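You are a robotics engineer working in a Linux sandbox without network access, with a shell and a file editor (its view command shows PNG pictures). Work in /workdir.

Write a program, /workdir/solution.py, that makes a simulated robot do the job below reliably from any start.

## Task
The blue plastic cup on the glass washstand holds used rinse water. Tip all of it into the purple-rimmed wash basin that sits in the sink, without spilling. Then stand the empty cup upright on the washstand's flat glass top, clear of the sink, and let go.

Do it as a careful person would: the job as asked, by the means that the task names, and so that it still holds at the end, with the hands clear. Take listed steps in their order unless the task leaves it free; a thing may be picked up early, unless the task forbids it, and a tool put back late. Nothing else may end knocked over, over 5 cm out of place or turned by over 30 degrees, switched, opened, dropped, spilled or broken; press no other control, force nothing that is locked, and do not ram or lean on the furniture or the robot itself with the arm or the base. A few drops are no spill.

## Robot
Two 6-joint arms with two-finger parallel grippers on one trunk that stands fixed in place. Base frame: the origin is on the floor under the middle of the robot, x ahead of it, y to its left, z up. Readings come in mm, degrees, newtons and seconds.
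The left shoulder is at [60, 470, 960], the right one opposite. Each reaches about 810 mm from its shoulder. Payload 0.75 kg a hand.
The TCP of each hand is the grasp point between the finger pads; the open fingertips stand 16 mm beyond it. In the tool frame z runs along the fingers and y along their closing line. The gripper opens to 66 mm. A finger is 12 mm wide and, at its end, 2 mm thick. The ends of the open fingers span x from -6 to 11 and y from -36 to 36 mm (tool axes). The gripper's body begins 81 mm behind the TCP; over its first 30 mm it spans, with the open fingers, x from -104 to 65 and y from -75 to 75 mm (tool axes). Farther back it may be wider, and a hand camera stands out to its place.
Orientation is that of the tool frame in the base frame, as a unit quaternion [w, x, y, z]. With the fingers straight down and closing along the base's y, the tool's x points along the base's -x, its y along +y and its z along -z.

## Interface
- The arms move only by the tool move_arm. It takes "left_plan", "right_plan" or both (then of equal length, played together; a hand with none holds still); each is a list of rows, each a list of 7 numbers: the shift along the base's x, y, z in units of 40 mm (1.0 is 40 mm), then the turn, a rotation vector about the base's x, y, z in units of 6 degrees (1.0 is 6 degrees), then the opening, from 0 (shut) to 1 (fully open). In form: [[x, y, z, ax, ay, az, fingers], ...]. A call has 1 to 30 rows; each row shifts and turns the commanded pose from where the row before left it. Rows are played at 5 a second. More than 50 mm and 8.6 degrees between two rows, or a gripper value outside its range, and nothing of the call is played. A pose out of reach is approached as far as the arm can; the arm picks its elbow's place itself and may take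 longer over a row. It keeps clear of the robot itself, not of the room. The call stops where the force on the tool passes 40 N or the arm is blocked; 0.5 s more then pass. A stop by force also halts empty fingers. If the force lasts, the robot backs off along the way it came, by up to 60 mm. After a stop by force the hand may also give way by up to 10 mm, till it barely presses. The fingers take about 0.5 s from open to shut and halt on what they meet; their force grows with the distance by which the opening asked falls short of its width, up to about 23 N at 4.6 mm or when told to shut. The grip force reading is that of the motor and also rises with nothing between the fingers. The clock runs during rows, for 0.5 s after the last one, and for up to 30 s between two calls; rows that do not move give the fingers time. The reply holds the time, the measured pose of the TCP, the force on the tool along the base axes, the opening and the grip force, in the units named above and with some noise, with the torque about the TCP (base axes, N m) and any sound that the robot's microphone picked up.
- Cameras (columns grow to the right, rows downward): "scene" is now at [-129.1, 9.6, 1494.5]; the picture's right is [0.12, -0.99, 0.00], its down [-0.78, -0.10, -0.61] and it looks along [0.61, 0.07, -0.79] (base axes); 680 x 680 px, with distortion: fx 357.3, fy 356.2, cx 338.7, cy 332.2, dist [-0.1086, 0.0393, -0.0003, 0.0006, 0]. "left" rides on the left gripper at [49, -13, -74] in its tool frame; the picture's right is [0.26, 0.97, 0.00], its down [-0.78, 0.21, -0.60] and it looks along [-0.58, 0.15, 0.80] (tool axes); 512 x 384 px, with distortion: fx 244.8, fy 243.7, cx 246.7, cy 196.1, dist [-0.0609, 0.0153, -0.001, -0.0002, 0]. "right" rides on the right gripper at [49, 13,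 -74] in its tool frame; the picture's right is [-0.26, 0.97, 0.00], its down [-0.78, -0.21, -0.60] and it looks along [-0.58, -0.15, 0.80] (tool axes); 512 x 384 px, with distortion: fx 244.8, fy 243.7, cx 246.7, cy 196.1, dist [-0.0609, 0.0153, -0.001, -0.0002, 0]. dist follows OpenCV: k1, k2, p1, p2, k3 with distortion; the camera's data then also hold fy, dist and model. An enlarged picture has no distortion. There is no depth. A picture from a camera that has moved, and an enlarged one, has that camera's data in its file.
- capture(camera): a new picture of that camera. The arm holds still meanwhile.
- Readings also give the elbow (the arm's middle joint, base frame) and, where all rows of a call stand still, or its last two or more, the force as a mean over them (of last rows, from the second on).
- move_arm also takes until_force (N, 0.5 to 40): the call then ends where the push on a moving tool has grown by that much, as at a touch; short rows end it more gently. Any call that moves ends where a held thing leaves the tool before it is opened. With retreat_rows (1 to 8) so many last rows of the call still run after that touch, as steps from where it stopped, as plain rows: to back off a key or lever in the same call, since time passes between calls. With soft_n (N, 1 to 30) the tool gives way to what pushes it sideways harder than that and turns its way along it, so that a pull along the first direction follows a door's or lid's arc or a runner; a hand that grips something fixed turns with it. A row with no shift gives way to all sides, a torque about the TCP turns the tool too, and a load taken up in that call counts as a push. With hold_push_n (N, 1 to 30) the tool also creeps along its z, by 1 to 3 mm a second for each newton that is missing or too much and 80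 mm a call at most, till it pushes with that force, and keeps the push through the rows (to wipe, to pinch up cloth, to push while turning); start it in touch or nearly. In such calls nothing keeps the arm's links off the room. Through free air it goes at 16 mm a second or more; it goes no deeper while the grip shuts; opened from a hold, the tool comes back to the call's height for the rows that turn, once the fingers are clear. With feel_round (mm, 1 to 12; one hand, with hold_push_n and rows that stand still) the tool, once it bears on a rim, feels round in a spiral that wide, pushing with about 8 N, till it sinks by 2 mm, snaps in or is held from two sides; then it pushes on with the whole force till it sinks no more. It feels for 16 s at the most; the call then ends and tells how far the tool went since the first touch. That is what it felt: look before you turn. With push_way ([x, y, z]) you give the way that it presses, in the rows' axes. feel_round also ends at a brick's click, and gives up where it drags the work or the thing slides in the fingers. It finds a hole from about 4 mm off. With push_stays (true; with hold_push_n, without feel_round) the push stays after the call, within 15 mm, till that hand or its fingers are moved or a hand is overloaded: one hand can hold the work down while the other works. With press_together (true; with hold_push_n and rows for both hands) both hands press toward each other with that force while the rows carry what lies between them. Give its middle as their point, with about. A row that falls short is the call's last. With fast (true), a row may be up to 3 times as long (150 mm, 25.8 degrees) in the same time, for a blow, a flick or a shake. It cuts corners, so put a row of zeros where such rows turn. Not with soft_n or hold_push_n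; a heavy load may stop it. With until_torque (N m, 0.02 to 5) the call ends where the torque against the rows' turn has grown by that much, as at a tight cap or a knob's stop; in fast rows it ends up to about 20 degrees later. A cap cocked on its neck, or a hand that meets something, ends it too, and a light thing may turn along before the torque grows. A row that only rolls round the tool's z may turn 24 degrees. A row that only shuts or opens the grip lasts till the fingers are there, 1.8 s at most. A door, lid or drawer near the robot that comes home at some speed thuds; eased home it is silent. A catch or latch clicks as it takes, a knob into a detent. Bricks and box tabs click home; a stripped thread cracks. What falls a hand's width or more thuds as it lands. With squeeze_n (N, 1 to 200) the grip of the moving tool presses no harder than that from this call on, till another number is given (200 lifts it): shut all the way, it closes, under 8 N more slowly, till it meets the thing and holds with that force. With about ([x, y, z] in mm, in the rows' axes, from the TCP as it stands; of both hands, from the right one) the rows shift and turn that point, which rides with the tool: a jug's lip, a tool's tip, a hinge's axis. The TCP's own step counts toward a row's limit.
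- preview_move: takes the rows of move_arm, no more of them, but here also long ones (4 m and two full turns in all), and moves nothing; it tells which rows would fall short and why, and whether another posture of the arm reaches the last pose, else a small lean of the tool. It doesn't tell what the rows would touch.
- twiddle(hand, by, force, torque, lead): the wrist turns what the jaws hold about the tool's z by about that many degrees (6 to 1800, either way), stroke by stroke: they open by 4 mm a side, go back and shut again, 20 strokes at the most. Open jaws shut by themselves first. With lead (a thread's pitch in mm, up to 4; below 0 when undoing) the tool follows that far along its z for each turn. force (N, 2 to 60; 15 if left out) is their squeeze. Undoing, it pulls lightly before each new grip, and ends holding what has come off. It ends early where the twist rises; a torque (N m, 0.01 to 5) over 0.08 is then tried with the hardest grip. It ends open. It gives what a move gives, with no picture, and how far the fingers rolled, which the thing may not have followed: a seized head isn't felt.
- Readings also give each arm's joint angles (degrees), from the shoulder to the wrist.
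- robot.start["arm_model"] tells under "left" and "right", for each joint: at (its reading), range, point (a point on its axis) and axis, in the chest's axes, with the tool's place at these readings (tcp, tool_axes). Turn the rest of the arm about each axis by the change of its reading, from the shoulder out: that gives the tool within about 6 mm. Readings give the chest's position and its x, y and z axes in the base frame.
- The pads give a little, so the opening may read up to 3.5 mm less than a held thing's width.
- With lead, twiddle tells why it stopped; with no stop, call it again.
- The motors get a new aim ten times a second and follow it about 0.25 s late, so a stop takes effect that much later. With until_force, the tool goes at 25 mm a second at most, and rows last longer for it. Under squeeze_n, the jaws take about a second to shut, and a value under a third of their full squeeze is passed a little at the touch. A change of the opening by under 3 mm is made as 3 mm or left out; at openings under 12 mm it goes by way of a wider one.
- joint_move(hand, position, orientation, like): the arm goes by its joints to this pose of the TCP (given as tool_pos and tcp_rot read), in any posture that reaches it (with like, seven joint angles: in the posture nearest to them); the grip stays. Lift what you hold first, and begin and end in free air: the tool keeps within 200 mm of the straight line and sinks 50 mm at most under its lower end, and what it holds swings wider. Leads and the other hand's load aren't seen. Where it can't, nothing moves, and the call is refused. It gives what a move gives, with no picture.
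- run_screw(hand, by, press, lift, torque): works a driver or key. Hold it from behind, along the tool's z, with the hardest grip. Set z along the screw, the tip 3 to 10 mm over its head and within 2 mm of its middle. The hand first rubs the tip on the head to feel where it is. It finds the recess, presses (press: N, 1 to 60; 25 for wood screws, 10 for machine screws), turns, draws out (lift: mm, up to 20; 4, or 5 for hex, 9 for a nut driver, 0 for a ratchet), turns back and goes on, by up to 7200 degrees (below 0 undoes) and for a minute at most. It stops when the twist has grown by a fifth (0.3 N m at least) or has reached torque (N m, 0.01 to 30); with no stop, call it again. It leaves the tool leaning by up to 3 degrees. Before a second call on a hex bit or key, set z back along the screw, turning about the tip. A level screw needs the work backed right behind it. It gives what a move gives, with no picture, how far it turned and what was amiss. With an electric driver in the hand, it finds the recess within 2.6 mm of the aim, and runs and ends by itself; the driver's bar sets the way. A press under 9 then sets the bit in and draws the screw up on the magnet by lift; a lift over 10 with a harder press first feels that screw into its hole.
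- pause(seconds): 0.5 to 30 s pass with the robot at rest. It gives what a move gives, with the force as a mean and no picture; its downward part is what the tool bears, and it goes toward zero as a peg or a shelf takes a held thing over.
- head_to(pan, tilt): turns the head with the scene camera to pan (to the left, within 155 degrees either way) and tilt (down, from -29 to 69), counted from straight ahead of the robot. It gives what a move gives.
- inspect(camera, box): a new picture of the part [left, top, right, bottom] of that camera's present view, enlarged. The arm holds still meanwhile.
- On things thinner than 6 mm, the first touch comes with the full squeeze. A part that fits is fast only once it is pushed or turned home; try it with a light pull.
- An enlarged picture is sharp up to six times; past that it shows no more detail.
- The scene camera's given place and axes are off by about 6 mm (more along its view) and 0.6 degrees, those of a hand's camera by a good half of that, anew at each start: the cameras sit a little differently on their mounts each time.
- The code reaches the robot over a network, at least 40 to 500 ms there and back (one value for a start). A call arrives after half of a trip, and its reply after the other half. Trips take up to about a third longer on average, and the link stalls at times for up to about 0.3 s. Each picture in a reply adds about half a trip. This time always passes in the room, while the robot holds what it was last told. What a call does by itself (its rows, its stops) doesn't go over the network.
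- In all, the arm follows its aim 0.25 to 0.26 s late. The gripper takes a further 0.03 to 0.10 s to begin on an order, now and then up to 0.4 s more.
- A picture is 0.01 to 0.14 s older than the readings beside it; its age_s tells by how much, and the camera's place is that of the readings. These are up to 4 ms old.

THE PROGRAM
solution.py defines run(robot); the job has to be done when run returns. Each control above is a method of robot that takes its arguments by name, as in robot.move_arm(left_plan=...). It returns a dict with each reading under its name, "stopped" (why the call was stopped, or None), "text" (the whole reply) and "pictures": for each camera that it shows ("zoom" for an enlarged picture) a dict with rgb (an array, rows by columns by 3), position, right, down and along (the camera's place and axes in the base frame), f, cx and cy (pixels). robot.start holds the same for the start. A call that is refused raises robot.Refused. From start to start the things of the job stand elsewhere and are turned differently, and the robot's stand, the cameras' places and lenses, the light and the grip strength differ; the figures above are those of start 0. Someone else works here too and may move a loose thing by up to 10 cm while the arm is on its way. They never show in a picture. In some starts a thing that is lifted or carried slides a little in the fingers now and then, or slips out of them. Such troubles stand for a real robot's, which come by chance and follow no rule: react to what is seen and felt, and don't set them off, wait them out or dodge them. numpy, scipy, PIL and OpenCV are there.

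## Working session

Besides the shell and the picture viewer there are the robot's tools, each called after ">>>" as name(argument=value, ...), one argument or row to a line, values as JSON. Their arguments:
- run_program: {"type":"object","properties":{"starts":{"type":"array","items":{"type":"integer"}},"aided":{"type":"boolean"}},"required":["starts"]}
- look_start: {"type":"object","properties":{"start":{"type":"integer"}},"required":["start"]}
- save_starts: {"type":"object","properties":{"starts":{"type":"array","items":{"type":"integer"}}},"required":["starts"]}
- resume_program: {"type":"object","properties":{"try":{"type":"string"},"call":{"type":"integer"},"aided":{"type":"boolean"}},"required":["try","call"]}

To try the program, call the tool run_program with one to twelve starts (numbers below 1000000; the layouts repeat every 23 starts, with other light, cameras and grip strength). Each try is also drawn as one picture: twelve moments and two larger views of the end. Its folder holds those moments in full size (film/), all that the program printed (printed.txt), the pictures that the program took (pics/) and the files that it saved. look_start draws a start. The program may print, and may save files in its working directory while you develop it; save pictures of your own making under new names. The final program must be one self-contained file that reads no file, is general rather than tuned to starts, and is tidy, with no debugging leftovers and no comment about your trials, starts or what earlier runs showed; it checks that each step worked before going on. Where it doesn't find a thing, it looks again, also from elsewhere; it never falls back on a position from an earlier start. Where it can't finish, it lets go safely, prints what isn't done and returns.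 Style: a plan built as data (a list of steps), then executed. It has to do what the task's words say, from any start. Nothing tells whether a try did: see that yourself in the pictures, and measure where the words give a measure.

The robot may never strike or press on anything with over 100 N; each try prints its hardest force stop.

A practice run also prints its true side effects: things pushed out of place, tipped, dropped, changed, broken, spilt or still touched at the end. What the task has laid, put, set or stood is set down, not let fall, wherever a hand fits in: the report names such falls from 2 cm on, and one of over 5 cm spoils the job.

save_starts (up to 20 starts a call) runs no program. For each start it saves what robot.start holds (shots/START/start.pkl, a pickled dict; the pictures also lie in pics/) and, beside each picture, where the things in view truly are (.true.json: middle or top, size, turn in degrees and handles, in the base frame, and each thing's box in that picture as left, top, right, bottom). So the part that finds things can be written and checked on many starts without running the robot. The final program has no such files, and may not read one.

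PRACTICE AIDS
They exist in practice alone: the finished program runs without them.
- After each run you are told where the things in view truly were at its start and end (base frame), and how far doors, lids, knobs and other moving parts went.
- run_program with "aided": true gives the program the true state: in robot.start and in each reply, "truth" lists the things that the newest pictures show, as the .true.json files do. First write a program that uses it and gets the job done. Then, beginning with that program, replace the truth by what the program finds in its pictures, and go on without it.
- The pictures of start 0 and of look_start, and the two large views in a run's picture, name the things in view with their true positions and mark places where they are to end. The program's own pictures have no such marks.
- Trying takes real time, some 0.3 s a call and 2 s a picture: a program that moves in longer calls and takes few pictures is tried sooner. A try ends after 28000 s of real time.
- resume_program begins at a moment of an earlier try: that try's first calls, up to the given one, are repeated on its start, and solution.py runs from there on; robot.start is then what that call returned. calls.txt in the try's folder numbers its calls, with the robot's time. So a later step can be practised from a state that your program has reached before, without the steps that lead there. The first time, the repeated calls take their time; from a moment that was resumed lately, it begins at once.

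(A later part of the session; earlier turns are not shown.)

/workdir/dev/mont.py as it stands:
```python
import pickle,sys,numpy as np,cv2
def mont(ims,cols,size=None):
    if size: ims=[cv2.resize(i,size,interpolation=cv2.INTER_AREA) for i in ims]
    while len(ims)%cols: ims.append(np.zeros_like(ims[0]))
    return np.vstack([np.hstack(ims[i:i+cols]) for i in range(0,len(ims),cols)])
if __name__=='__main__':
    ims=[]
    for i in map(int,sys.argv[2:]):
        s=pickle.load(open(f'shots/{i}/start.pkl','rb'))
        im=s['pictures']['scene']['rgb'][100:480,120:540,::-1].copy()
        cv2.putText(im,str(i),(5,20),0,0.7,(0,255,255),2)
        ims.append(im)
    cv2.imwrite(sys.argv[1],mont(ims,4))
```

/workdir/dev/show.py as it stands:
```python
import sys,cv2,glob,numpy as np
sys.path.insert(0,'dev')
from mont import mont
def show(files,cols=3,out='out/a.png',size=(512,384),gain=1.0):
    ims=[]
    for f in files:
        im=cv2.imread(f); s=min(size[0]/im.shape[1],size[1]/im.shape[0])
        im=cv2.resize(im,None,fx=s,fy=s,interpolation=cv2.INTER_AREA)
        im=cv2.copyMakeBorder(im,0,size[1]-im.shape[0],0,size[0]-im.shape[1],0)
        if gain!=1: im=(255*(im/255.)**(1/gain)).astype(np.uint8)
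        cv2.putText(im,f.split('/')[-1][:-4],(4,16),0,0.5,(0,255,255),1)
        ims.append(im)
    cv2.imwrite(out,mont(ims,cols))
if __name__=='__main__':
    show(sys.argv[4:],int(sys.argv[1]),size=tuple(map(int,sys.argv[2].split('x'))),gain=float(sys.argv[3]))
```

```bash
cd /workdir; cut -c1-260 runs/007_start1/printed.txt | head -120; ls runs/007_start1/pics | grep png | tr '\n' ' '
```

```text
    [1] inspect {'camera': 'scene', 'box': [162, 280, 282, 400]}
    [2] t=3.9 rows=14 pos=[274.3, 343.1, 1029.8] q=[30.3, -37.3, 0.0, 131.9, 0.6, 60.5, -0.7] F=[8.1, -2.5, 4.8] open=66.0 grip=0.0  
    [3] capture {'camera': 'left'}
      note {'seen': 0.95, 'agreed': 0.96, 'likeness': 0.87}
look Cup(foot=array([318.03, 312.63, 881.37]), axis=array([-0.02, -0.  ,  1.  ])) scene [324.15 316.25 880.  ] [-2.81 -6.57  0.75]
    [4] t=7.2 rows=11 pos=[269.4, 342.2, 931.3] q=[30.8, -43.4, 0.0, 166.7, 8.9, 4.7, -9.2] F=[-3.1, 3.0, 11.4] open=66.0 grip=0.1  
    [5] capture {'camera': 'left'}
      note {'seen': 1.0, 'agreed': 0.9, 'likeness': 0.88}
stage 55 Cup(foot=array([317.63, 311.2 , 879.97]), axis=array([-0.02, -0.02,  1.  ])) tool Cup(foot=array([ 5.24, -0.96, 76.77]), axis=array([-0.79, -0.03, -0.62])) miss [-0.42  2.22 -2.34 -0.14  2.2 ] [1.8  2.22 2.34 0.14 2.2 ]
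    [6] t=9.1 rows=9 pos=[274.8, 337.0, 925.3] q=[31.7, -39.2, 0.0, 166.7, 7.2, 0.3, -7.9] F=[-11.9, 8.8, 2.1] open=66.0 grip=0.1  
    [7] t=11.2 rows=8 pos=[289.9, 329.6, 908.9] q=[31.6, -28.8, 0.0, 165.6, 1.3, -8.4, -3.6] F=[-10.5, 7.4, 3.1] open=66.0 grip=0.0  
    [8] t=12.8 rows=5 pos=[289.3, 326.0, 913.0] q=[32.0, -29.6, 0.0, 165.2, -1.8, -7.6, 0.1] F=[3.9, -2.3, -15.3] open=66.0 grip=0.2  
    [9] t=14.2 rows=4 pos=[290.4, 330.0, 912.9] q=[31.4, -29.9, 0.0, 165.5, 0.9, -7.9, -3.5] F=[12.9, -8.0, -6.2] open=66.0 grip=0.1  
    [10] t=15.6 rows=4 pos=[288.2, 324.5, 912.0] q=[32.8, -29.4, 0.0, 165.3, 2.1, -7.9, -3.9] F=[-10.0, 7.1, 2.3] open=66.0 grip=0.1  
    [11] t=17.1 rows=5 pos=[291.9, 331.0, 914.9] q=[30.7, -30.2, 0.0, 165.3, -3.1, -7.3, 0.0] F=[8.6, -5.9, -11.0] open=66.0 grip=0.0  
    [12] t=18.7 rows=5 pos=[288.3, 324.0, 912.8] q=[32.9, -29.4, 0.0, 165.5, 2.9, -8.5, -4.1] F=[-1.0, 1.6, 9.2] open=66.0 grip=0.2  
    [13] capture {'camera': 'left'}
      note {'seen': 1.0, 'agreed': 0.92, 'likeness': 0.79}
stage 32 Cup(foot=array([317.36, 311.22, 880.8 ]), axis=array([-0.02, -0.02,  1.  ])) tool Cup(foot=array([ 6.38,  4.62, 44.39]), axis=array([-0.79, -0.01, -0.61])) miss [ 0.77 -0.71  0.99  0.23  0.71] [3.64 0.71 0.99 0.23 0.71]
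    [14] t=20.5 rows=5 pos=[290.5, 330.3, 912.9] q=[31.1, -29.9, 0.0, 165.3, -1.7, -7.2, -1.3] F=[2.2, -1.3, -15.4] open=66.0 grip=0.1  
    [15] t=22.1 rows=5 pos=[289.6, 324.3, 915.8] q=[32.6, -30.0, 0.0, 165.3, 2.0, -8.2, -3.1] F=[0.5, -0.8, 2.0] open=66.0 grip=0.1  
    [16] t=23.6 rows=5 pos=[291.0, 330.6, 912.9] q=[30.8, -30.0, 0.0, 165.4, -2.8, -7.4, -0.2] F=[5.9, -3.8, -1.0] open=66.0 grip=0.1  
    [17] t=25.4 rows=5 pos=[286.7, 324.8, 912.3] q=[32.6, -30.0, 0.0, 165.3, -0.5, -7.0, -0.6] F=[1.8, -0.9, -11.3] open=66.0 grip=0.0  
    [18] t=27.0 rows=5 pos=[293.1, 330.9, 915.5] q=[30.7, -30.0, 0.0, 165.3, -2.0, -7.9, -1.2] F=[1.2, -1.5, -3.1] open=66.0 grip=0.1  
    [19] t=28.5 rows=5 pos=[286.7, 323.4, 913.5] q=[33.2, -30.0, 0.0, 165.3, 2.8, -7.3, -3.9] F=[1.1, -0.8, 4.7] open=66.0 grip=0.1  
    [20] t=30.1 rows=5 pos=[292.9, 330.4, 915.5] q=[30.7, -30.0, 0.0, 165.4, -2.6, -8.2, -0.3] F=[-1.1, -0.5, 6.6] open=66.0 grip=0.0  
    [21] capture {'camera': 'left'}
      note {'seen': 0.95, 'agreed': 0.91, 'likeness': 0.81}
stage 32 Cup(foot=array([317.4 , 311.7 , 880.21]), axis=array([-0.02, -0.02,  1.  ])) tool Cup(foot=array([ 9.45, -3.73, 45.74]), axis=array([-0.79,  0.01, -0.61])) miss [-0.82 -1.49 -2.31  0.56 -0.5 ] [3.87 1.49 2.31 0.56 0.5 ]
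    [22] t=31.9 rows=5 pos=[285.8, 325.3, 910.1] q=[32.9, -29.7, 0.0, 165.7, 2.8, -7.6, -4.3] F=[0.7, -0.1, 6.3] open=66.0 grip=0.1  
    [23] t=33.5 rows=5 pos=[292.5, 331.3, 915.1] q=[30.5, -30.2, 0.0, 165.5, -2.8, -8.1, 0.0] F=[0.0, 0.3, -8.9] open=66.0 grip=0.1  
    [24] t=35.0 rows=5 pos=[286.3, 324.8, 911.1] q=[33.0, -29.7, 0.0, 165.5, 4.0, -7.3, -5.4] F=[-3.4, 4.2, -1.9] open=66.0 grip=0.1  
    [25] t=36.8 rows=5 pos=[293.0, 330.9, 915.0] q=[31.0, -29.9, 0.0, 165.4, 1.5, -8.2, -4.2] F=[5.1, -2.7, -8.3] open=66.0 grip=0.1  
    [26] t=38.4 rows=5 pos=[286.7, 324.8, 912.7] q=[32.9, -30.0, 0.0, 165.5, 2.9, -7.6, -4.5] F=[1.8, -0.4, 7.1] open=66.0 grip=0.2  
    [27] t=40.0 rows=5 pos=[291.2, 330.4, 912.7] q=[30.6, -29.7, 0.0, 165.5, -4.9, -8.1, 1.8] F=[-5.7, 1.4, 4.5] open=66.0 grip=0.1  
    [28] t=41.6 rows=5 pos=[288.2, 325.6, 913.4] q=[32.3, -30.0, 0.0, 165.4, 0.2, -7.6, -1.9] F=[-0.4, 0.7, -13.0] open=66.0 grip=0.1  
    [29] capture {'camera': 'left'}
      note {'seen': 1.0, 'agreed': 0.94, 'likeness': 0.79}
stage 32 Cup(foot=array([317.3 , 311.43, 880.46]), axis=array([-0.02, -0.02,  1.  ])) tool Cup(foot=array([ 6.45,  3.37, 45.6 ]), axis=array([-0.79, -0.  , -0.61])) miss [0.52 0.14 0.05 0.15 0.33] [2.47 0.14 0.05 0.15 0.33]
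    [30] t=43.5 rows=6 pos=[301.7, 325.2, 907.0] q=[31.1, -24.6, 0.0, 164.2, 0.8, -11.8, -3.6] F=[-11.3, 6.2, 3.1] open=66.0 grip=0.1  
    [31] t=45.1 rows=5 pos=[297.7, 318.8, 908.4] q=[32.6, -25.2, 0.0, 163.6, 1.2, -9.9, -2.5] F=[1.8, -0.4, -15.9] open=66.0 grip=0.1  
    [32] t=46.6 rows=5 pos=[302.0, 323.0, 910.6] q=[31.2, -25.3, 0.0, 163.6, -0.5, -10.5, -2.3] F=[3.4, -2.7, -1.1] open=66.0 grip=0.1  
    [33] t=48.2 rows=5 pos=[297.9, 318.7, 908.6] q=[32.8, -25.3, 0.0, 163.6, 2.8, -10.0, -4.0] F=[7.7, -3.0, 0.5] open=66.0 grip=0.1  
    [34] t=49.8 rows=5 pos=[302.2, 324.8, 911.5] q=[31.2, -25.8, 0.0, 163.7, 1.5, -10.1, -4.0] F=[10.8, -5.7, -4.6] open=66.0 grip=0.1  
    [35] t=51.4 rows=5 pos=[297.0, 317.2, 909.5] q=[32.8, -25.3, 0.0, 164.0, 0.3, -11.2, -1.8] F=[-1.4, 0.9, 5.1] open=66.0 grip=0.1  
    [36] t=52.9 rows=5 pos=[302.0, 324.8, 908.9] q=[30.7, -25.2, 0.0, 163.6, -2.2, -10.1, -1.0] F=[-4.8, 3.3, -8.0] open=66.0 grip=0.1  
    [37] capture {'camera': 'left'}
      note {'seen': 0.78, 'agreed': 0.84, 'likeness': 0.8}
stage 20 Cup(foot=array([318.61, 310.34, 880.27]), axis=array([-0.03, -0.02,  1.  ])) tool Cup(foot=array([ 8.86, -4.2 , 34.76]), axis=array([-0.78,  0.01, -0.63])) miss [-0.89  1.3   0.36 -1.05 -0.71] [4.43 1.3  0.36 1.05 0.71]
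    [38] t=54.7 rows=5 pos=[298.5, 317.0, 908.9] q=[33.0, -24.6, 0.0, 164.2, 2.0, -12.6, -3.1] F=[0.8, 2.1, 8.5] open=66.0 grip=0.0  
    [39] t=56.2 rows=5 pos=[303.4, 323.9, 909.4] q=[30.4, -24.6, 0.0, 164.0, -3.8, -12.2, 0.3] F=[-3.8, 1.1, -9.5] open=66.0 grip=0.0  
    [40] t=58.4 rows=5 pos=[298.3, 316.1, 909.1] q=[32.8, -24.6, 0.0, 163.9, 0.0, -12.0, -1.5] F=[1.0, -1.9, -3.9] open=66.0 grip=0.0  
    [41] t=59.9 rows=5 pos=[301.6, 324.3, 907.3] q=[30.7, -24.6, 0.0, 164.0, -2.6, -11.4, -0.6] F=[5.8, -4.3, -4.5] open=66.0 grip=0.1  
    [42] t=61.5 rows=5 pos=[299.8, 318.2, 909.3] q=[32.5, -24.7, 0.0, 163.9, 1.0, -12.0, -2.7] F=[3.2, -0.7, -7.5] open=66.0 grip=0.0  
    [43] t=62.8 rows=4 pos=[302.5, 322.4, 910.0] q=[31.1, -24.7, 0.0, 164.1, -1.5, -12.5, -1.4] F=[8.7, -5.6, -3.9] open=66.0 grip=0.1  
    [44] t=64.4 rows=5 pos=[298.5, 317.9, 908.6] q=[32.7, -24.7, 0.0, 164.1, 1.5, -12.0, -3.2] F=[0.6, 0.6, -8.0] open=66.0 grip=0.2  
    [45] capture {'camera': 'left'}
      note {'seen': 0.84, 'agreed': 0.9, 'likeness': 0.8}
stage 20 Cup(foot=array([319.08, 309.32, 880.27]), axis=array([-0.02, -0.02,  1.  ])) tool Cup(foot=array([ 9.38,  3.41, 34.65]), axis=array([-0.79, -0.  , -0.61])) miss [0.56 1.76 0.66 0.31 0.31] [2.77 1.76 0.66 0.31 0.31]
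    [46] t=66.2 rows=5 pos=[303.3, 323.3, 908.7] q=[30.6, -24.5, 0.0, 163.7, -3.3, -11.5, 0.1] F=[-10.8, 4.9, 4.7] open=66.0 grip=0.1  
    [47] t=67.7 rows=5 pos=[300.3, 315.1, 910.7] q=[32.8, -24.5, 0.0, 163.5, -0.2, -11.9, -1.1] F=[-7.4, 5.8, -5.0] open=66.0 grip=0.0  
    [48] t=69.3 rows=5 pos=[303.0, 322.1, 908.8] q=[31.2, -24.5, 0.0, 163.5, -1.1, -11.2, -2.0] F=[6.0, -5.5, -6.8] open=66.0 grip=0.1  
    [49] t=70.8 rows=5 pos=[300.0, 316.7, 909.3] q=[33.0, -24.5, 0.0, 163.5, 3.0, -11.4, -4.4] F=[6.5, -2.5, -2.5] open=66.0 grip=0.1  
    [50] t=72.2 rows=4 pos=[303.8, 322.6, 909.6] q=[31.2, -24.5, 0.0, 163.5, 0.2, -11.4, -2.7] F=[3.4, -0.2, -5.4] open=66.0 grip=0.0  
    [51] t=73.8 rows=5 pos=[300.2, 315.4, 910.8] q=[33.1, -24.5, 0.0, 163.6, 1.8, -12.0, -3.2] F=[5.3, -0.1, 4.3] open=66.0 grip=0.0  
    [52] t=75.3 rows=5 pos=[302.7, 321.5, 909.3] q=[31.4, -24.5, 0.0, 163.6, -0.7, -11.6, -2.3] F=[-4.1, 1.0, 7.4] open=66.0 grip=0.1  
    [53] capture {'camera': 'left'}
      note {'seen': 0.82, 'agreed': 0.85, 'likeness': 0.81}
stage 20 Cup(foot=array([319.5 , 307.57, 880.43]), axis=array([-0.02, -0.02,  1.  ])) tool Cup(foot=array([ 9.54, -3.51, 34.73]), axis=array([-0.79,  0.01, -0.62])) miss [-0.75  1.4   0.12  0.01 -0.72] [3.74 1.4  0.12 0.01 0.72]
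    [54] t=77.4 rows=6 pos=[307.5, 307.9, 906.8] q=[33.5, -20.9, 0.0, 161.8, 1.8, -13.4, -3.2] F=[-7.6, 4.5, -2.8] open=66.0 grip=0.0  
    [55] t=79.0 rows=5 pos=[312.1, 317.5, 908.1] q=[31.1, -21.8, 0.0, 161.5, -0.6, -11.4, -2.4] F=[0.9, -2.5, -16.4] open=66.0 grip=0.1  
    [56] t=80.6 rows=5 pos=[310.6, 309.5, 912.0] q=[32.8, -21.8, 0.0, 161.5, 0.9, -12.6, -2.5] F=[-1.8, 1.5, 2.3] open=66.0 grip=0.0  
    [57] t=82.1 rows=5 pos=[310.3, 315.1, 905.8] q=[31.7, -21.2, 0.0, 162.0, 0.0, -12.9, -2.8] F=[2.0, -1.7, 2.5] open=66.0 grip=0.1  
    [58] t=83.7 rows=5 pos=[309.0, 308.7, 910.0] q=[33.1, -21.8, 0.0, 161.3, 1.5, -11.7, -2.8] F=[1.8, 0.6, -15.5] open=66.0 grip=0.1  
    [59] t=85.3 rows=5 pos=[313.4, 315.9, 910.5] q=[31.0, -21.8, 0.0, 161.5, -2.5, -12.2, -0.9] F=[8.7, -7.0, -2.1] open=66.0 grip=0.0  
    [60] t=86.8 rows=5 pos=[308.1, 308.9, 909.9] q=[33.0, -21.8, 0.0, 161.7, 0.2, -12.4, -1.7] F=[5.8, -2.5, 2.7] open=66.0 grip=0.0  
    [61] capture {'camera': 'left'}
      note {'seen': 0.74, 'agreed': 0.88, 'likeness': 0.81}
stage 10 Cup(foot=array([320.71, 304.14, 880.65]), axis=array([-0.02, -0.02,  1.  ])) tool Cup(foot=array([15.34,  2.46, 28.21]), axis=array([-0.79, -0.01, -0.61])) miss [ 0.37  2.93 -0.26  0.18  0.84] [1.9  2.93 0.26 0.18 0.84]
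    [62] t=88.6 rows=5 pos=[312.6, 312.8, 908.6] q=[32.1, -21.2, 0.0, 161.3, 1.5, -12.4, -4.5] F=[-11.0, 6.3, 2.2] open=66.0 grip=0.0  
    [63] t=90.3 rows=5 pos=[310.2, 303.6, 911.9] q=[34.0, -21.2, 0.0, 160.8, 2.5, -12.3, -3.8] F=[-5.7, 5.7, 0.1] open=66.0 grip=0.0  
    [64] t=91.9 rows=5 pos=[313.5, 312.5, 909.7] q=[31.8, -21.1, 0.0, 161.4, -0.6, -13.0, -2.3] F=[-0.3, -3.1, 9.2] open=66.0 grip=0.1  
    [65] t=93.4 rows=5 pos=[308.9, 306.4, 909.0] q=[33.6, -21.1, 0.0, 161.1, 2.1, -12.2, -3.5] F=[-7.8, 4.9, -4.1] open=66.0 grip=0.0  
    [66] t=95.0 rows=5 pos=[312.7, 310.5, 909.7] q=[32.4, -21.1, 0.0, 161.1, 1.3, -12.6, -3.9] F=[-2.1, 0.8, 3.9] open=66.0 grip=0.1  
    [67] t=96.5 rows=4 pos=[309.6, 306.3, 909.8] q=[33.8, -21.1, 0.0, 161.1, 3.9, -12.5, -5.4] F=[3.0, -0.6, -5.1] open=66.0 grip=0.1  
    [68] t=98.0 rows=5 pos=[314.8, 312.9, 911.1] q=[31.8, -21.1, 0.0, 161.3, 0.6, -13.3, -3.2] F=[0.2, 0.4, 6.5] open=66.0 grip=0.0  
    [69] capture {'camera': 'left'}
      note {'seen': 0.7, 'agreed': 0.91, 'likeness': 0.79}
stage 10 Cup(foot=array([322.96, 305.47, 880.6 ]), axis=array([-0.02, -0.03,  1.  ])) tool Cup(foot=array([17.76, -2.93, 26.98]), axis=array([-0.8 ,  0.01, -0.6 ])) miss [-0.56  0.69 -1.52  0.78 -0.29] [2.91 0.69 1.52 0.78 0.29]
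    [70] t=99.8 rows=5 pos=[311.4, 308.4, 904.6] q=[33.1, -19.9, 0.0, 160.9, 2.5, -12.4, -4.3] F=[-9.6, 9.3, 0.9] open=66.0 grip=0.1  
    [71] t=101.5 rows=5 pos=[314.8, 312.8, 909.6] q=[31.8, -20.9, 0.0, 160.8, 0.6, -12.0, -3.4] F=[-0.5, -2.8, -15.1] open=66.0 grip=0.1  
    [72] t=102.8 rows=4 pos=[313.7, 307.2, 911.6] q=[32.7, -20.8, 0.0, 160.8, 0.3, -12.7, -2.5] F=[-6.1, 4.1, 5.5] open=66.0 grip=0.1  
    [73] t=104.4 rows=5 pos=[314.2, 312.8, 908.5] q=[31.7, -20.8, 0.0, 160.8, -0.2, -11.7, -2.6] F=[6.8, -4.3, -2.4] open=66.0 grip=0.0  
    [74] t=106.0 rows=5 pos=[312.6, 306.6, 910.9] q=[33.1, -20.8, 0.0, 160.8, 1.8, -12.6, -3.4] F=[-0.5, 1.3, 1.9] open=66.0 grip=0.1  
    [75] t=107.5 rows=5 pos=[315.3, 314.1, 908.8] q=[31.6, -20.8, 0.0, 160.8, 1.2, -11.8, -4.3] F=[-4.6, 3.5, -2.1] open=66.0 grip=0.1  
    [76] t=109.1 rows=5 pos=[312.4, 307.0, 910.3] q=[33.0, -20.8, 0.0, 160.7, 1.0, -12.3, -2.9] F=[-2.3, 3.3, 2.4] open=66.0 grip=0.0  
    [77] capture {'camera': 'left'}
      note {'seen': 0.74, 'agreed': 0.93, 'likeness': 0.83}
stage 10 Cup(foot=array([323.29, 303.3 , 880.69]), axis=array([-0.02, -0.02,  1.  ])) tool Cup(foot=array([16.76,  2.19, 26.9 ]), axis=array([-0.79, -0.  , -0.61])) miss [ 0.34  1.   -0.63  0.12  0.39] [1.8  1.   0.63 0.12 0.39]
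    [78] t=111.1 rows=6 pos=[324.8, 305.1, 907.4] q=[31.7, -17.3, 0.0, 159.2, -1.6, -14.6, -1.4] F=[-11.1, 6.0, 3.6] open=66.0 grip=0.2  
    [79] t=112.7 rows=5 pos=[320.8, 299.7, 908.0] q=[33.6, -17.8, 0.0, 158.6, 2.8, -12.6, -4.6] F=[0.8, 0.6, -13.6] open=66.0 grip=0.1  
    [80] t=114.2 rows=5 pos=[324.5, 304.1, 911.3] q=[32.2, -18.4, 0.0, 158.6, 0.5, -12.6, -3.2] F=[8.6, -7.5, -9.9] open=66.0 grip=0.1  
    [81] t=115.6 rows=4 pos=[321.1, 300.8, 910.6] q=[33.3, -18.4, 0.0, 159.0, 2.1, -13.3, -3.9] F=[2.2, 0.8, 9.5] open=66.0 grip=0.1  
    [82] t=117.2 rows=5 pos=[324.1, 305.9, 907.8] q=[31.8, -17.9, 0.0, 158.7, -0.1, -12.5, -2.8] F=[-10.8, 4.7, 2.8] open=66.0 grip=0.1  
    [83] t=118.8 rows=5 pos=[320.8, 299.9, 909.8] q=[33.4, -18.3, 0.0, 158.6, 2.4, -12.4, -3.8] F=[7.8, -3.4, -8.5] open=66.0 grip=0.2  
    [84] t=120.3 rows=5 pos=[325.7, 304.7, 911.5] q=[31.6, -18.2, 0.0, 158.8, -1.9, -13.6, -1.3] F=[-0.7, -2.7, 9.6] open=66.0 grip=0.1  
    [85] capture {'camera': 'left'}
      note {'seen': 0.57, 'agreed': 0.93, 'likeness': 0.81}
stage 0 Cup(foot=array([324.44, 303.93, 880.76]), axis=array([-0.02, -0.03,  1.  ])) tool Cup(foot=array([24.86, -2.53, 17.96]), axis=array([-0.8 ,  0.01, -0.6 ])) miss [-0.42 -0.77 -1.75  0.82 -0.52] [2.27 0.77 1.75 0.82 0.52]
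    [86] t=122.1 rows=5 pos=[321.1, 300.4, 908.4] q=[33.1, -18.0, 0.0, 158.6, 0.8, -12.5, -2.8] F=[-7.2, 6.4, -2.8] open=66.0 grip=0.1  
    [87] t=123.7 rows=5 pos=[325.7, 305.7, 909.9] q=[31.7, -18.1, 0.0, 158.5, -0.2, -12.4, -2.9] F=[1.7, -3.5, -11.0] open=66.0 grip=0.2  
    [88] t=125.3 rows=5 pos=[321.0, 300.1, 909.5] q=[33.8, -18.1, 0.0, 158.6, 5.3, -12.4, -6.2] F=[8.9, -4.1, -7.7] open=66.0 grip=0.0  
    [89] t=126.8 rows=5 pos=[326.8, 305.8, 910.5] q=[31.7, -18.0, 0.0, 158.6, 1.1, -13.1, -4.1] F=[-7.2, 2.9, 6.1] open=66.0 grip=0.0  
    [90] t=128.4 rows=5 pos=[321.7, 300.3, 909.1] q=[33.6, -18.0, 0.0, 158.6, 4.5, -12.7, -5.8] F=[12.3, -6.9, -4.6] open=66.0 grip=0.0  
    [91] t=130.3 rows=5 pos=[326.0, 308.3, 908.9] q=[31.3, -18.1, 0.0, 158.6, 0.5, -12.3, -3.6] F=[3.3, -2.5, -9.9] open=66.0 grip=0.1  
    [92] t=131.9 rows=5 pos=[322.0, 299.7, 910.4] q=[33.3, -18.1, 0.0, 158.6, 2.1, -12.8, -3.5] F=[3.4, -0.3, -2.0] open=66.0 grip=0.1  
    [93] capture {'camera': 'left'}
      note {'seen': 0.64, 'agreed': 0.88, 'likeness': 0.87}
stage 0 Cup(foot=array([322.12, 304.12, 881.22]), axis=array([-0.02, -0.03,  1.  ])) tool Cup(foot=array([24.61,  3.01, 16.01]), axis=array([-0.79, -0.01, -0.61])) miss [ 0.53 -2.24 -0.19  0.44  0.59] [2.87 2.24 0.19 0.44 0.59]
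    [94] t=133.7 rows=5 pos=[323.1, 306.8, 910.2] q=[32.0, -18.9, 0.0, 158.8, 1.4, -11.7, -4.1] F=[9.3, -7.6, -8.6] open=66.0 grip=0.0  
000_left.png 000_right.png 000_scene.png 001_zoom.png 003_left.png 006_left.png 016_left.png 025_left.png 035_left.png 045_left.png 055_left.png 065_left.png 075_left.png 085_left.png 095_left.png 104_left.png 114_left.png 123_left.png 124_zoom.png 126_left.png 129_left.png 130_zoom.png 140_left.png 142_left.png 143_zoom.png 146_left.png 147_zoom.png 149_left.png 150_zoom.png 
```

View /workdir/runs/007_start1/film.png

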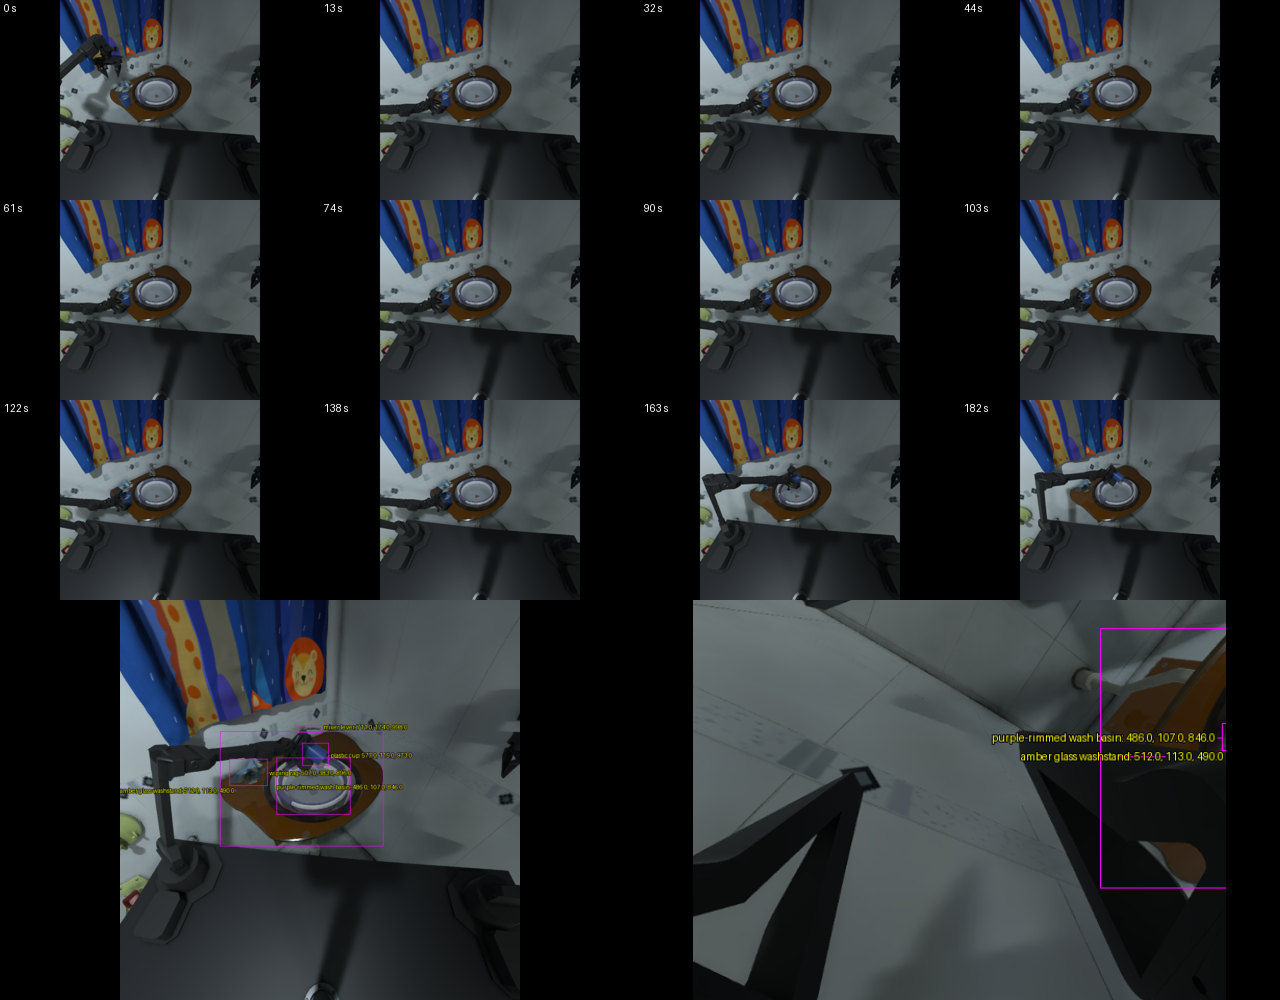

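```bash
cd /workdir; cut -c1-260 runs/007_start1/printed.txt | sed -n '128,185p'; python3 dev/show.py 3 512x512 1.6 runs/007_start1/pics/*zoom.png
```

```text
      note {'seen': 0.56, 'agreed': 0.91, 'likeness': 0.81}
stage 0 Cup(foot=array([323.23, 306.66, 880.9 ]), axis=array([-0.02, -0.02,  1.  ])) tool Cup(foot=array([23.95, -2.71, 17.94]), axis=array([-0.79,  0.01, -0.62])) miss [-0.43 -0.79 -1.01 -0.22 -0.88] [2.31 0.79 1.01 0.22 0.88]
    [102] inspect {'camera': 'scene', 'box': [168, 286, 288, 406]}
    [103] t=145.8 rows=7 pos=[324.5, 307.5, 910.8] q=[31.7, -18.8, 0.0, 158.7, 0.8, -11.8, -3.7] F=[0.8, -2.2, 3.2] open=59.7 grip=31.1  
    [104] capture {'camera': 'left'}
      note {'seen': 0.51, 'agreed': 0.95, 'likeness': 0.8}
held Cup(foot=array([23.93, -0.07, 17.91]), axis=array([-0.79,  0.01, -0.62])) Cup(foot=array([324.6 , 308.86, 880.94]), axis=array([-0.02, -0.03,  1.  ]))
    [105] t=148.4 rows=9 pos=[329.4, 301.9, 978.7] q=[32.2, -30.4, 0.0, 149.4, -2.2, 9.8, 0.1] F=[3.4, -0.4, -14.2] open=59.7 grip=31.1  
    [106] capture {'camera': 'left'}
      note {'seen': 0.51, 'agreed': 0.83, 'likeness': 0.72}
held Cup(foot=array([24.05,  0.05, 18.64]), axis=array([-0.79,  0.01, -0.62])) Cup(foot=array([329.49, 303.03, 948.3 ]), axis=array([-0.01, -0.02,  1.  ]))
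    [107] inspect {'camera': 'scene', 'box': [164, 264, 284, 384]}
[[ -39.89  563.35  962.67   38.      0.  ]
 [ -37.62  567.96  967.49   36.2    15.  ]
 [ -35.5   574.86  971.26   34.4    30.  ]
 [ -33.66  583.59  973.14   32.6    45.  ]
 [ -32.24  593.72  974.23   30.8    60.  ]
 [ -31.33  604.73  970.81   29.     75.  ]
 [ -31.    616.04  969.79   27.2    90.  ]
 [ -31.27  626.97  987.01   25.4   105.  ]
 [ -32.13  636.76 1006.74   23.6   120.  ]
 [ -33.5   644.68 1019.44   21.8   135.  ]
 [ -35.3   650.09 1024.17   20.    150.  ]] [[-39.89  16.66 102.18   9.16   0.  ]
 [-37.62  16.81 101.98   7.4   15.  ]
 [-35.5   17.47 101.25   5.67  30.  ]
 [-33.66  18.64 100.15   3.81  45.  ]
 [-32.24  20.14  98.68   1.98  60.  ]
 [-31.33  22.25  97.2   -0.45  75.  ]
 [-31.    24.22  95.35  -2.37  90.  ]
 [-31.27  24.54  92.3   -1.44 105.  ]
 [-32.13  24.64  89.18  -0.22 120.  ]
 [-33.5   25.09  86.99  -0.29 135.  ]
 [-35.3   25.74  86.15  -1.89 150.  ]]
    [108] t=153.7 rows=22 pos=[485.1, 106.5, 931.3] q=[40.8, 19.1, 0.0, 105.1, -9.0, 4.2, 9.3] F=[-11.9, 12.5, 0.0] open=59.7 grip=30.5  
    [109] t=155.5 rows=6 pos=[497.3, 114.2, 951.7] q=[39.1, 17.9, 0.0, 101.9, 0.9, 9.5, -1.6] F=[-1.0, 0.3, -11.6] open=59.7 grip=31.3  
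    [110] t=157.1 rows=5 pos=[488.7, 103.1, 965.3] q=[40.7, 16.5, 0.0, 102.2, -1.7, 8.6, 2.3] F=[14.8, -13.0, -3.5] open=59.7 grip=30.8  
    [111] t=158.6 rows=5 pos=[495.8, 113.3, 963.7] q=[39.4, 16.5, 0.0, 102.2, -1.5, 9.2, 1.0] F=[-4.4, 2.1, -4.6] open=59.7 grip=31.0  
    [112] t=160.0 rows=4 pos=[487.1, 104.4, 962.7] q=[40.6, 16.5, 0.0, 102.2, -0.8, 9.7, 1.3] F=[-5.2, 4.5, -3.6] open=59.7 grip=31.3  
    [113] t=161.3 rows=4 pos=[496.6, 113.2, 965.0] q=[39.2, 16.5, 0.0, 102.1, 0.3, 9.0, -0.8] F=[-9.8, 6.1, -2.9] open=59.7 grip=31.1  
    [114] t=162.7 rows=4 pos=[488.5, 104.3, 963.8] q=[40.7, 16.5, 0.0, 102.1, -3.0, 9.5, 3.2] F=[0.2, 1.0, -0.8] open=59.7 grip=31.3  
    [115] capture {'camera': 'left'}
      note {'seen': 0.51, 'agreed': 0.85, 'likeness': 0.8}
held Cup(foot=array([23.71,  0.07, 18.76]), axis=array([-0.78,  0.01, -0.62])) Cup(foot=array([488.65, 104.32, 933.57]), axis=array([-0.  ,  0.01,  1.  ]))
    [116] t=166.8 rows=16 pos=[537.2, 146.4, 976.7] q=[34.1, 17.2, 0.0, 101.3, 1.6, 4.7, -37.2] F=[-13.9, 7.4, -1.2] open=59.7 grip=31.0  
    [117] capture {'camera': 'left'}
      note {'seen': 0.51, 'agreed': 0.83, 'likeness': 0.8}
held Cup(foot=array([23.65,  0.07, 18.62]), axis=array([-0.78,  0.01, -0.62])) Cup(foot=array([549.18, 154.93, 950.43]), axis=array([-0.39, -0.27,  0.88])) miss [-0.71  1.01 -4.59  0.67 -0.59]
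    [118] inspect {'camera': 'scene', 'box': [245, 197, 385, 337]}
    [119] t=173.0 rows=26 pos=[569.0, 152.0, 972.1] q=[31.9, 21.4, 0.0, 97.5, 11.9, 1.4, -81.7] F=[-25.0, 10.1, 1.0] open=59.1 grip=28.7  
    [120] capture {'camera': 'left'}
      note {'seen': 0.45, 'agreed': 0.53, 'likeness': 0.61}
held None None miss [ 0.43  0.82  0.5  -0.5   0.23]
    [121] inspect {'camera': 'scene', 'box': [245, 190, 385, 330]}
    [122] t=179.2 rows=26 pos=[591.4, 136.5, 981.2] q=[32.1, 25.1, 0.0, 91.4, 0.3, 0.6, -103.3] F=[-6.5, 3.1, -8.0] open=56.8 grip=28.4  
    [123] capture {'camera': 'left'}
      note {'seen': 0.54, 'agreed': 0.4, 'likeness': 0.48}
held None None miss [ 0.84 -0.42  5.81 -1.75  1.94]
    [124] inspect {'camera': 'scene', 'box': [252, 183, 392, 323]}
```

View /workdir/out/a.png

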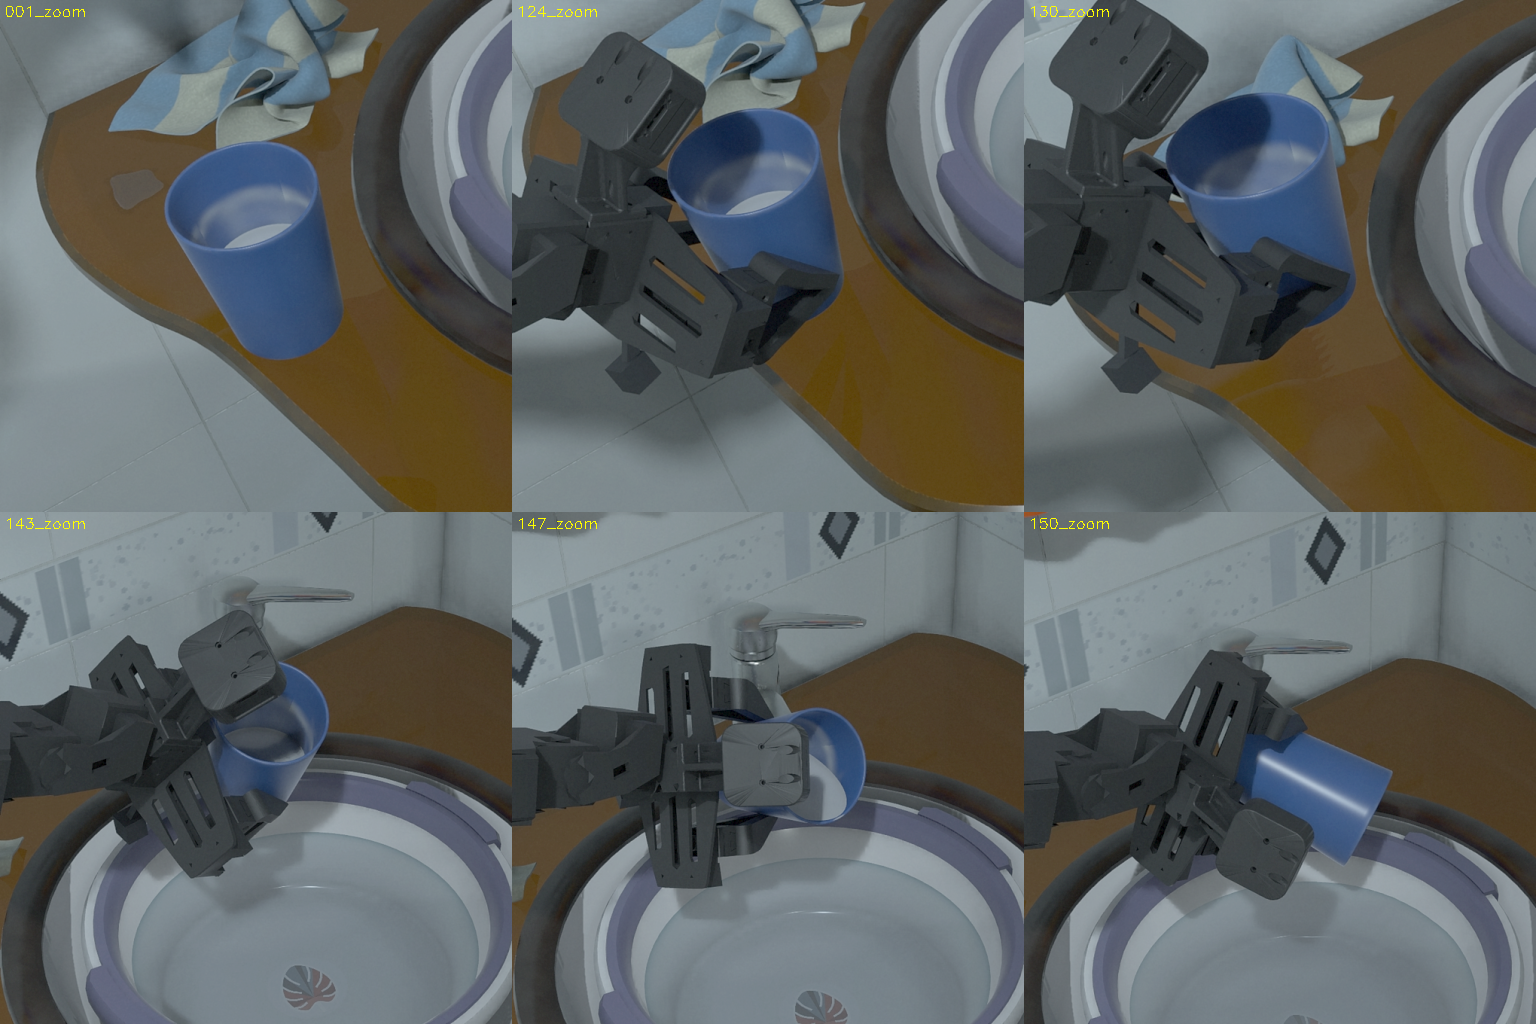

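```bash
cd /workdir; python3 dev/show.py 3 512x384 1.5 runs/007_start1/pics/{003,006,123,126,129,140,142,146,149}_left.png; cp out/a.png out/b.png; ls runs/004_start0/pics; python3 - <<'EOF'
import pickle
z=pickle.load(open('/workdir/runs/004_start0/zooms.pkl','rb'))
print(type(z),len(z))
EOF
python3 dev/show.py 3 512x512 1.6 runs/004_start0/pics/*zoom.png
```

```text
000_left.json
000_left.png
000_right.json
000_right.png
000_scene.json
000_scene.png
001_zoom.json
001_zoom.png
002_zoom.json
002_zoom.png
003_zoom.json
003_zoom.png
004_zoom.json
004_zoom.png
005_zoom.json
005_zoom.png
<class 'list'> 5
```

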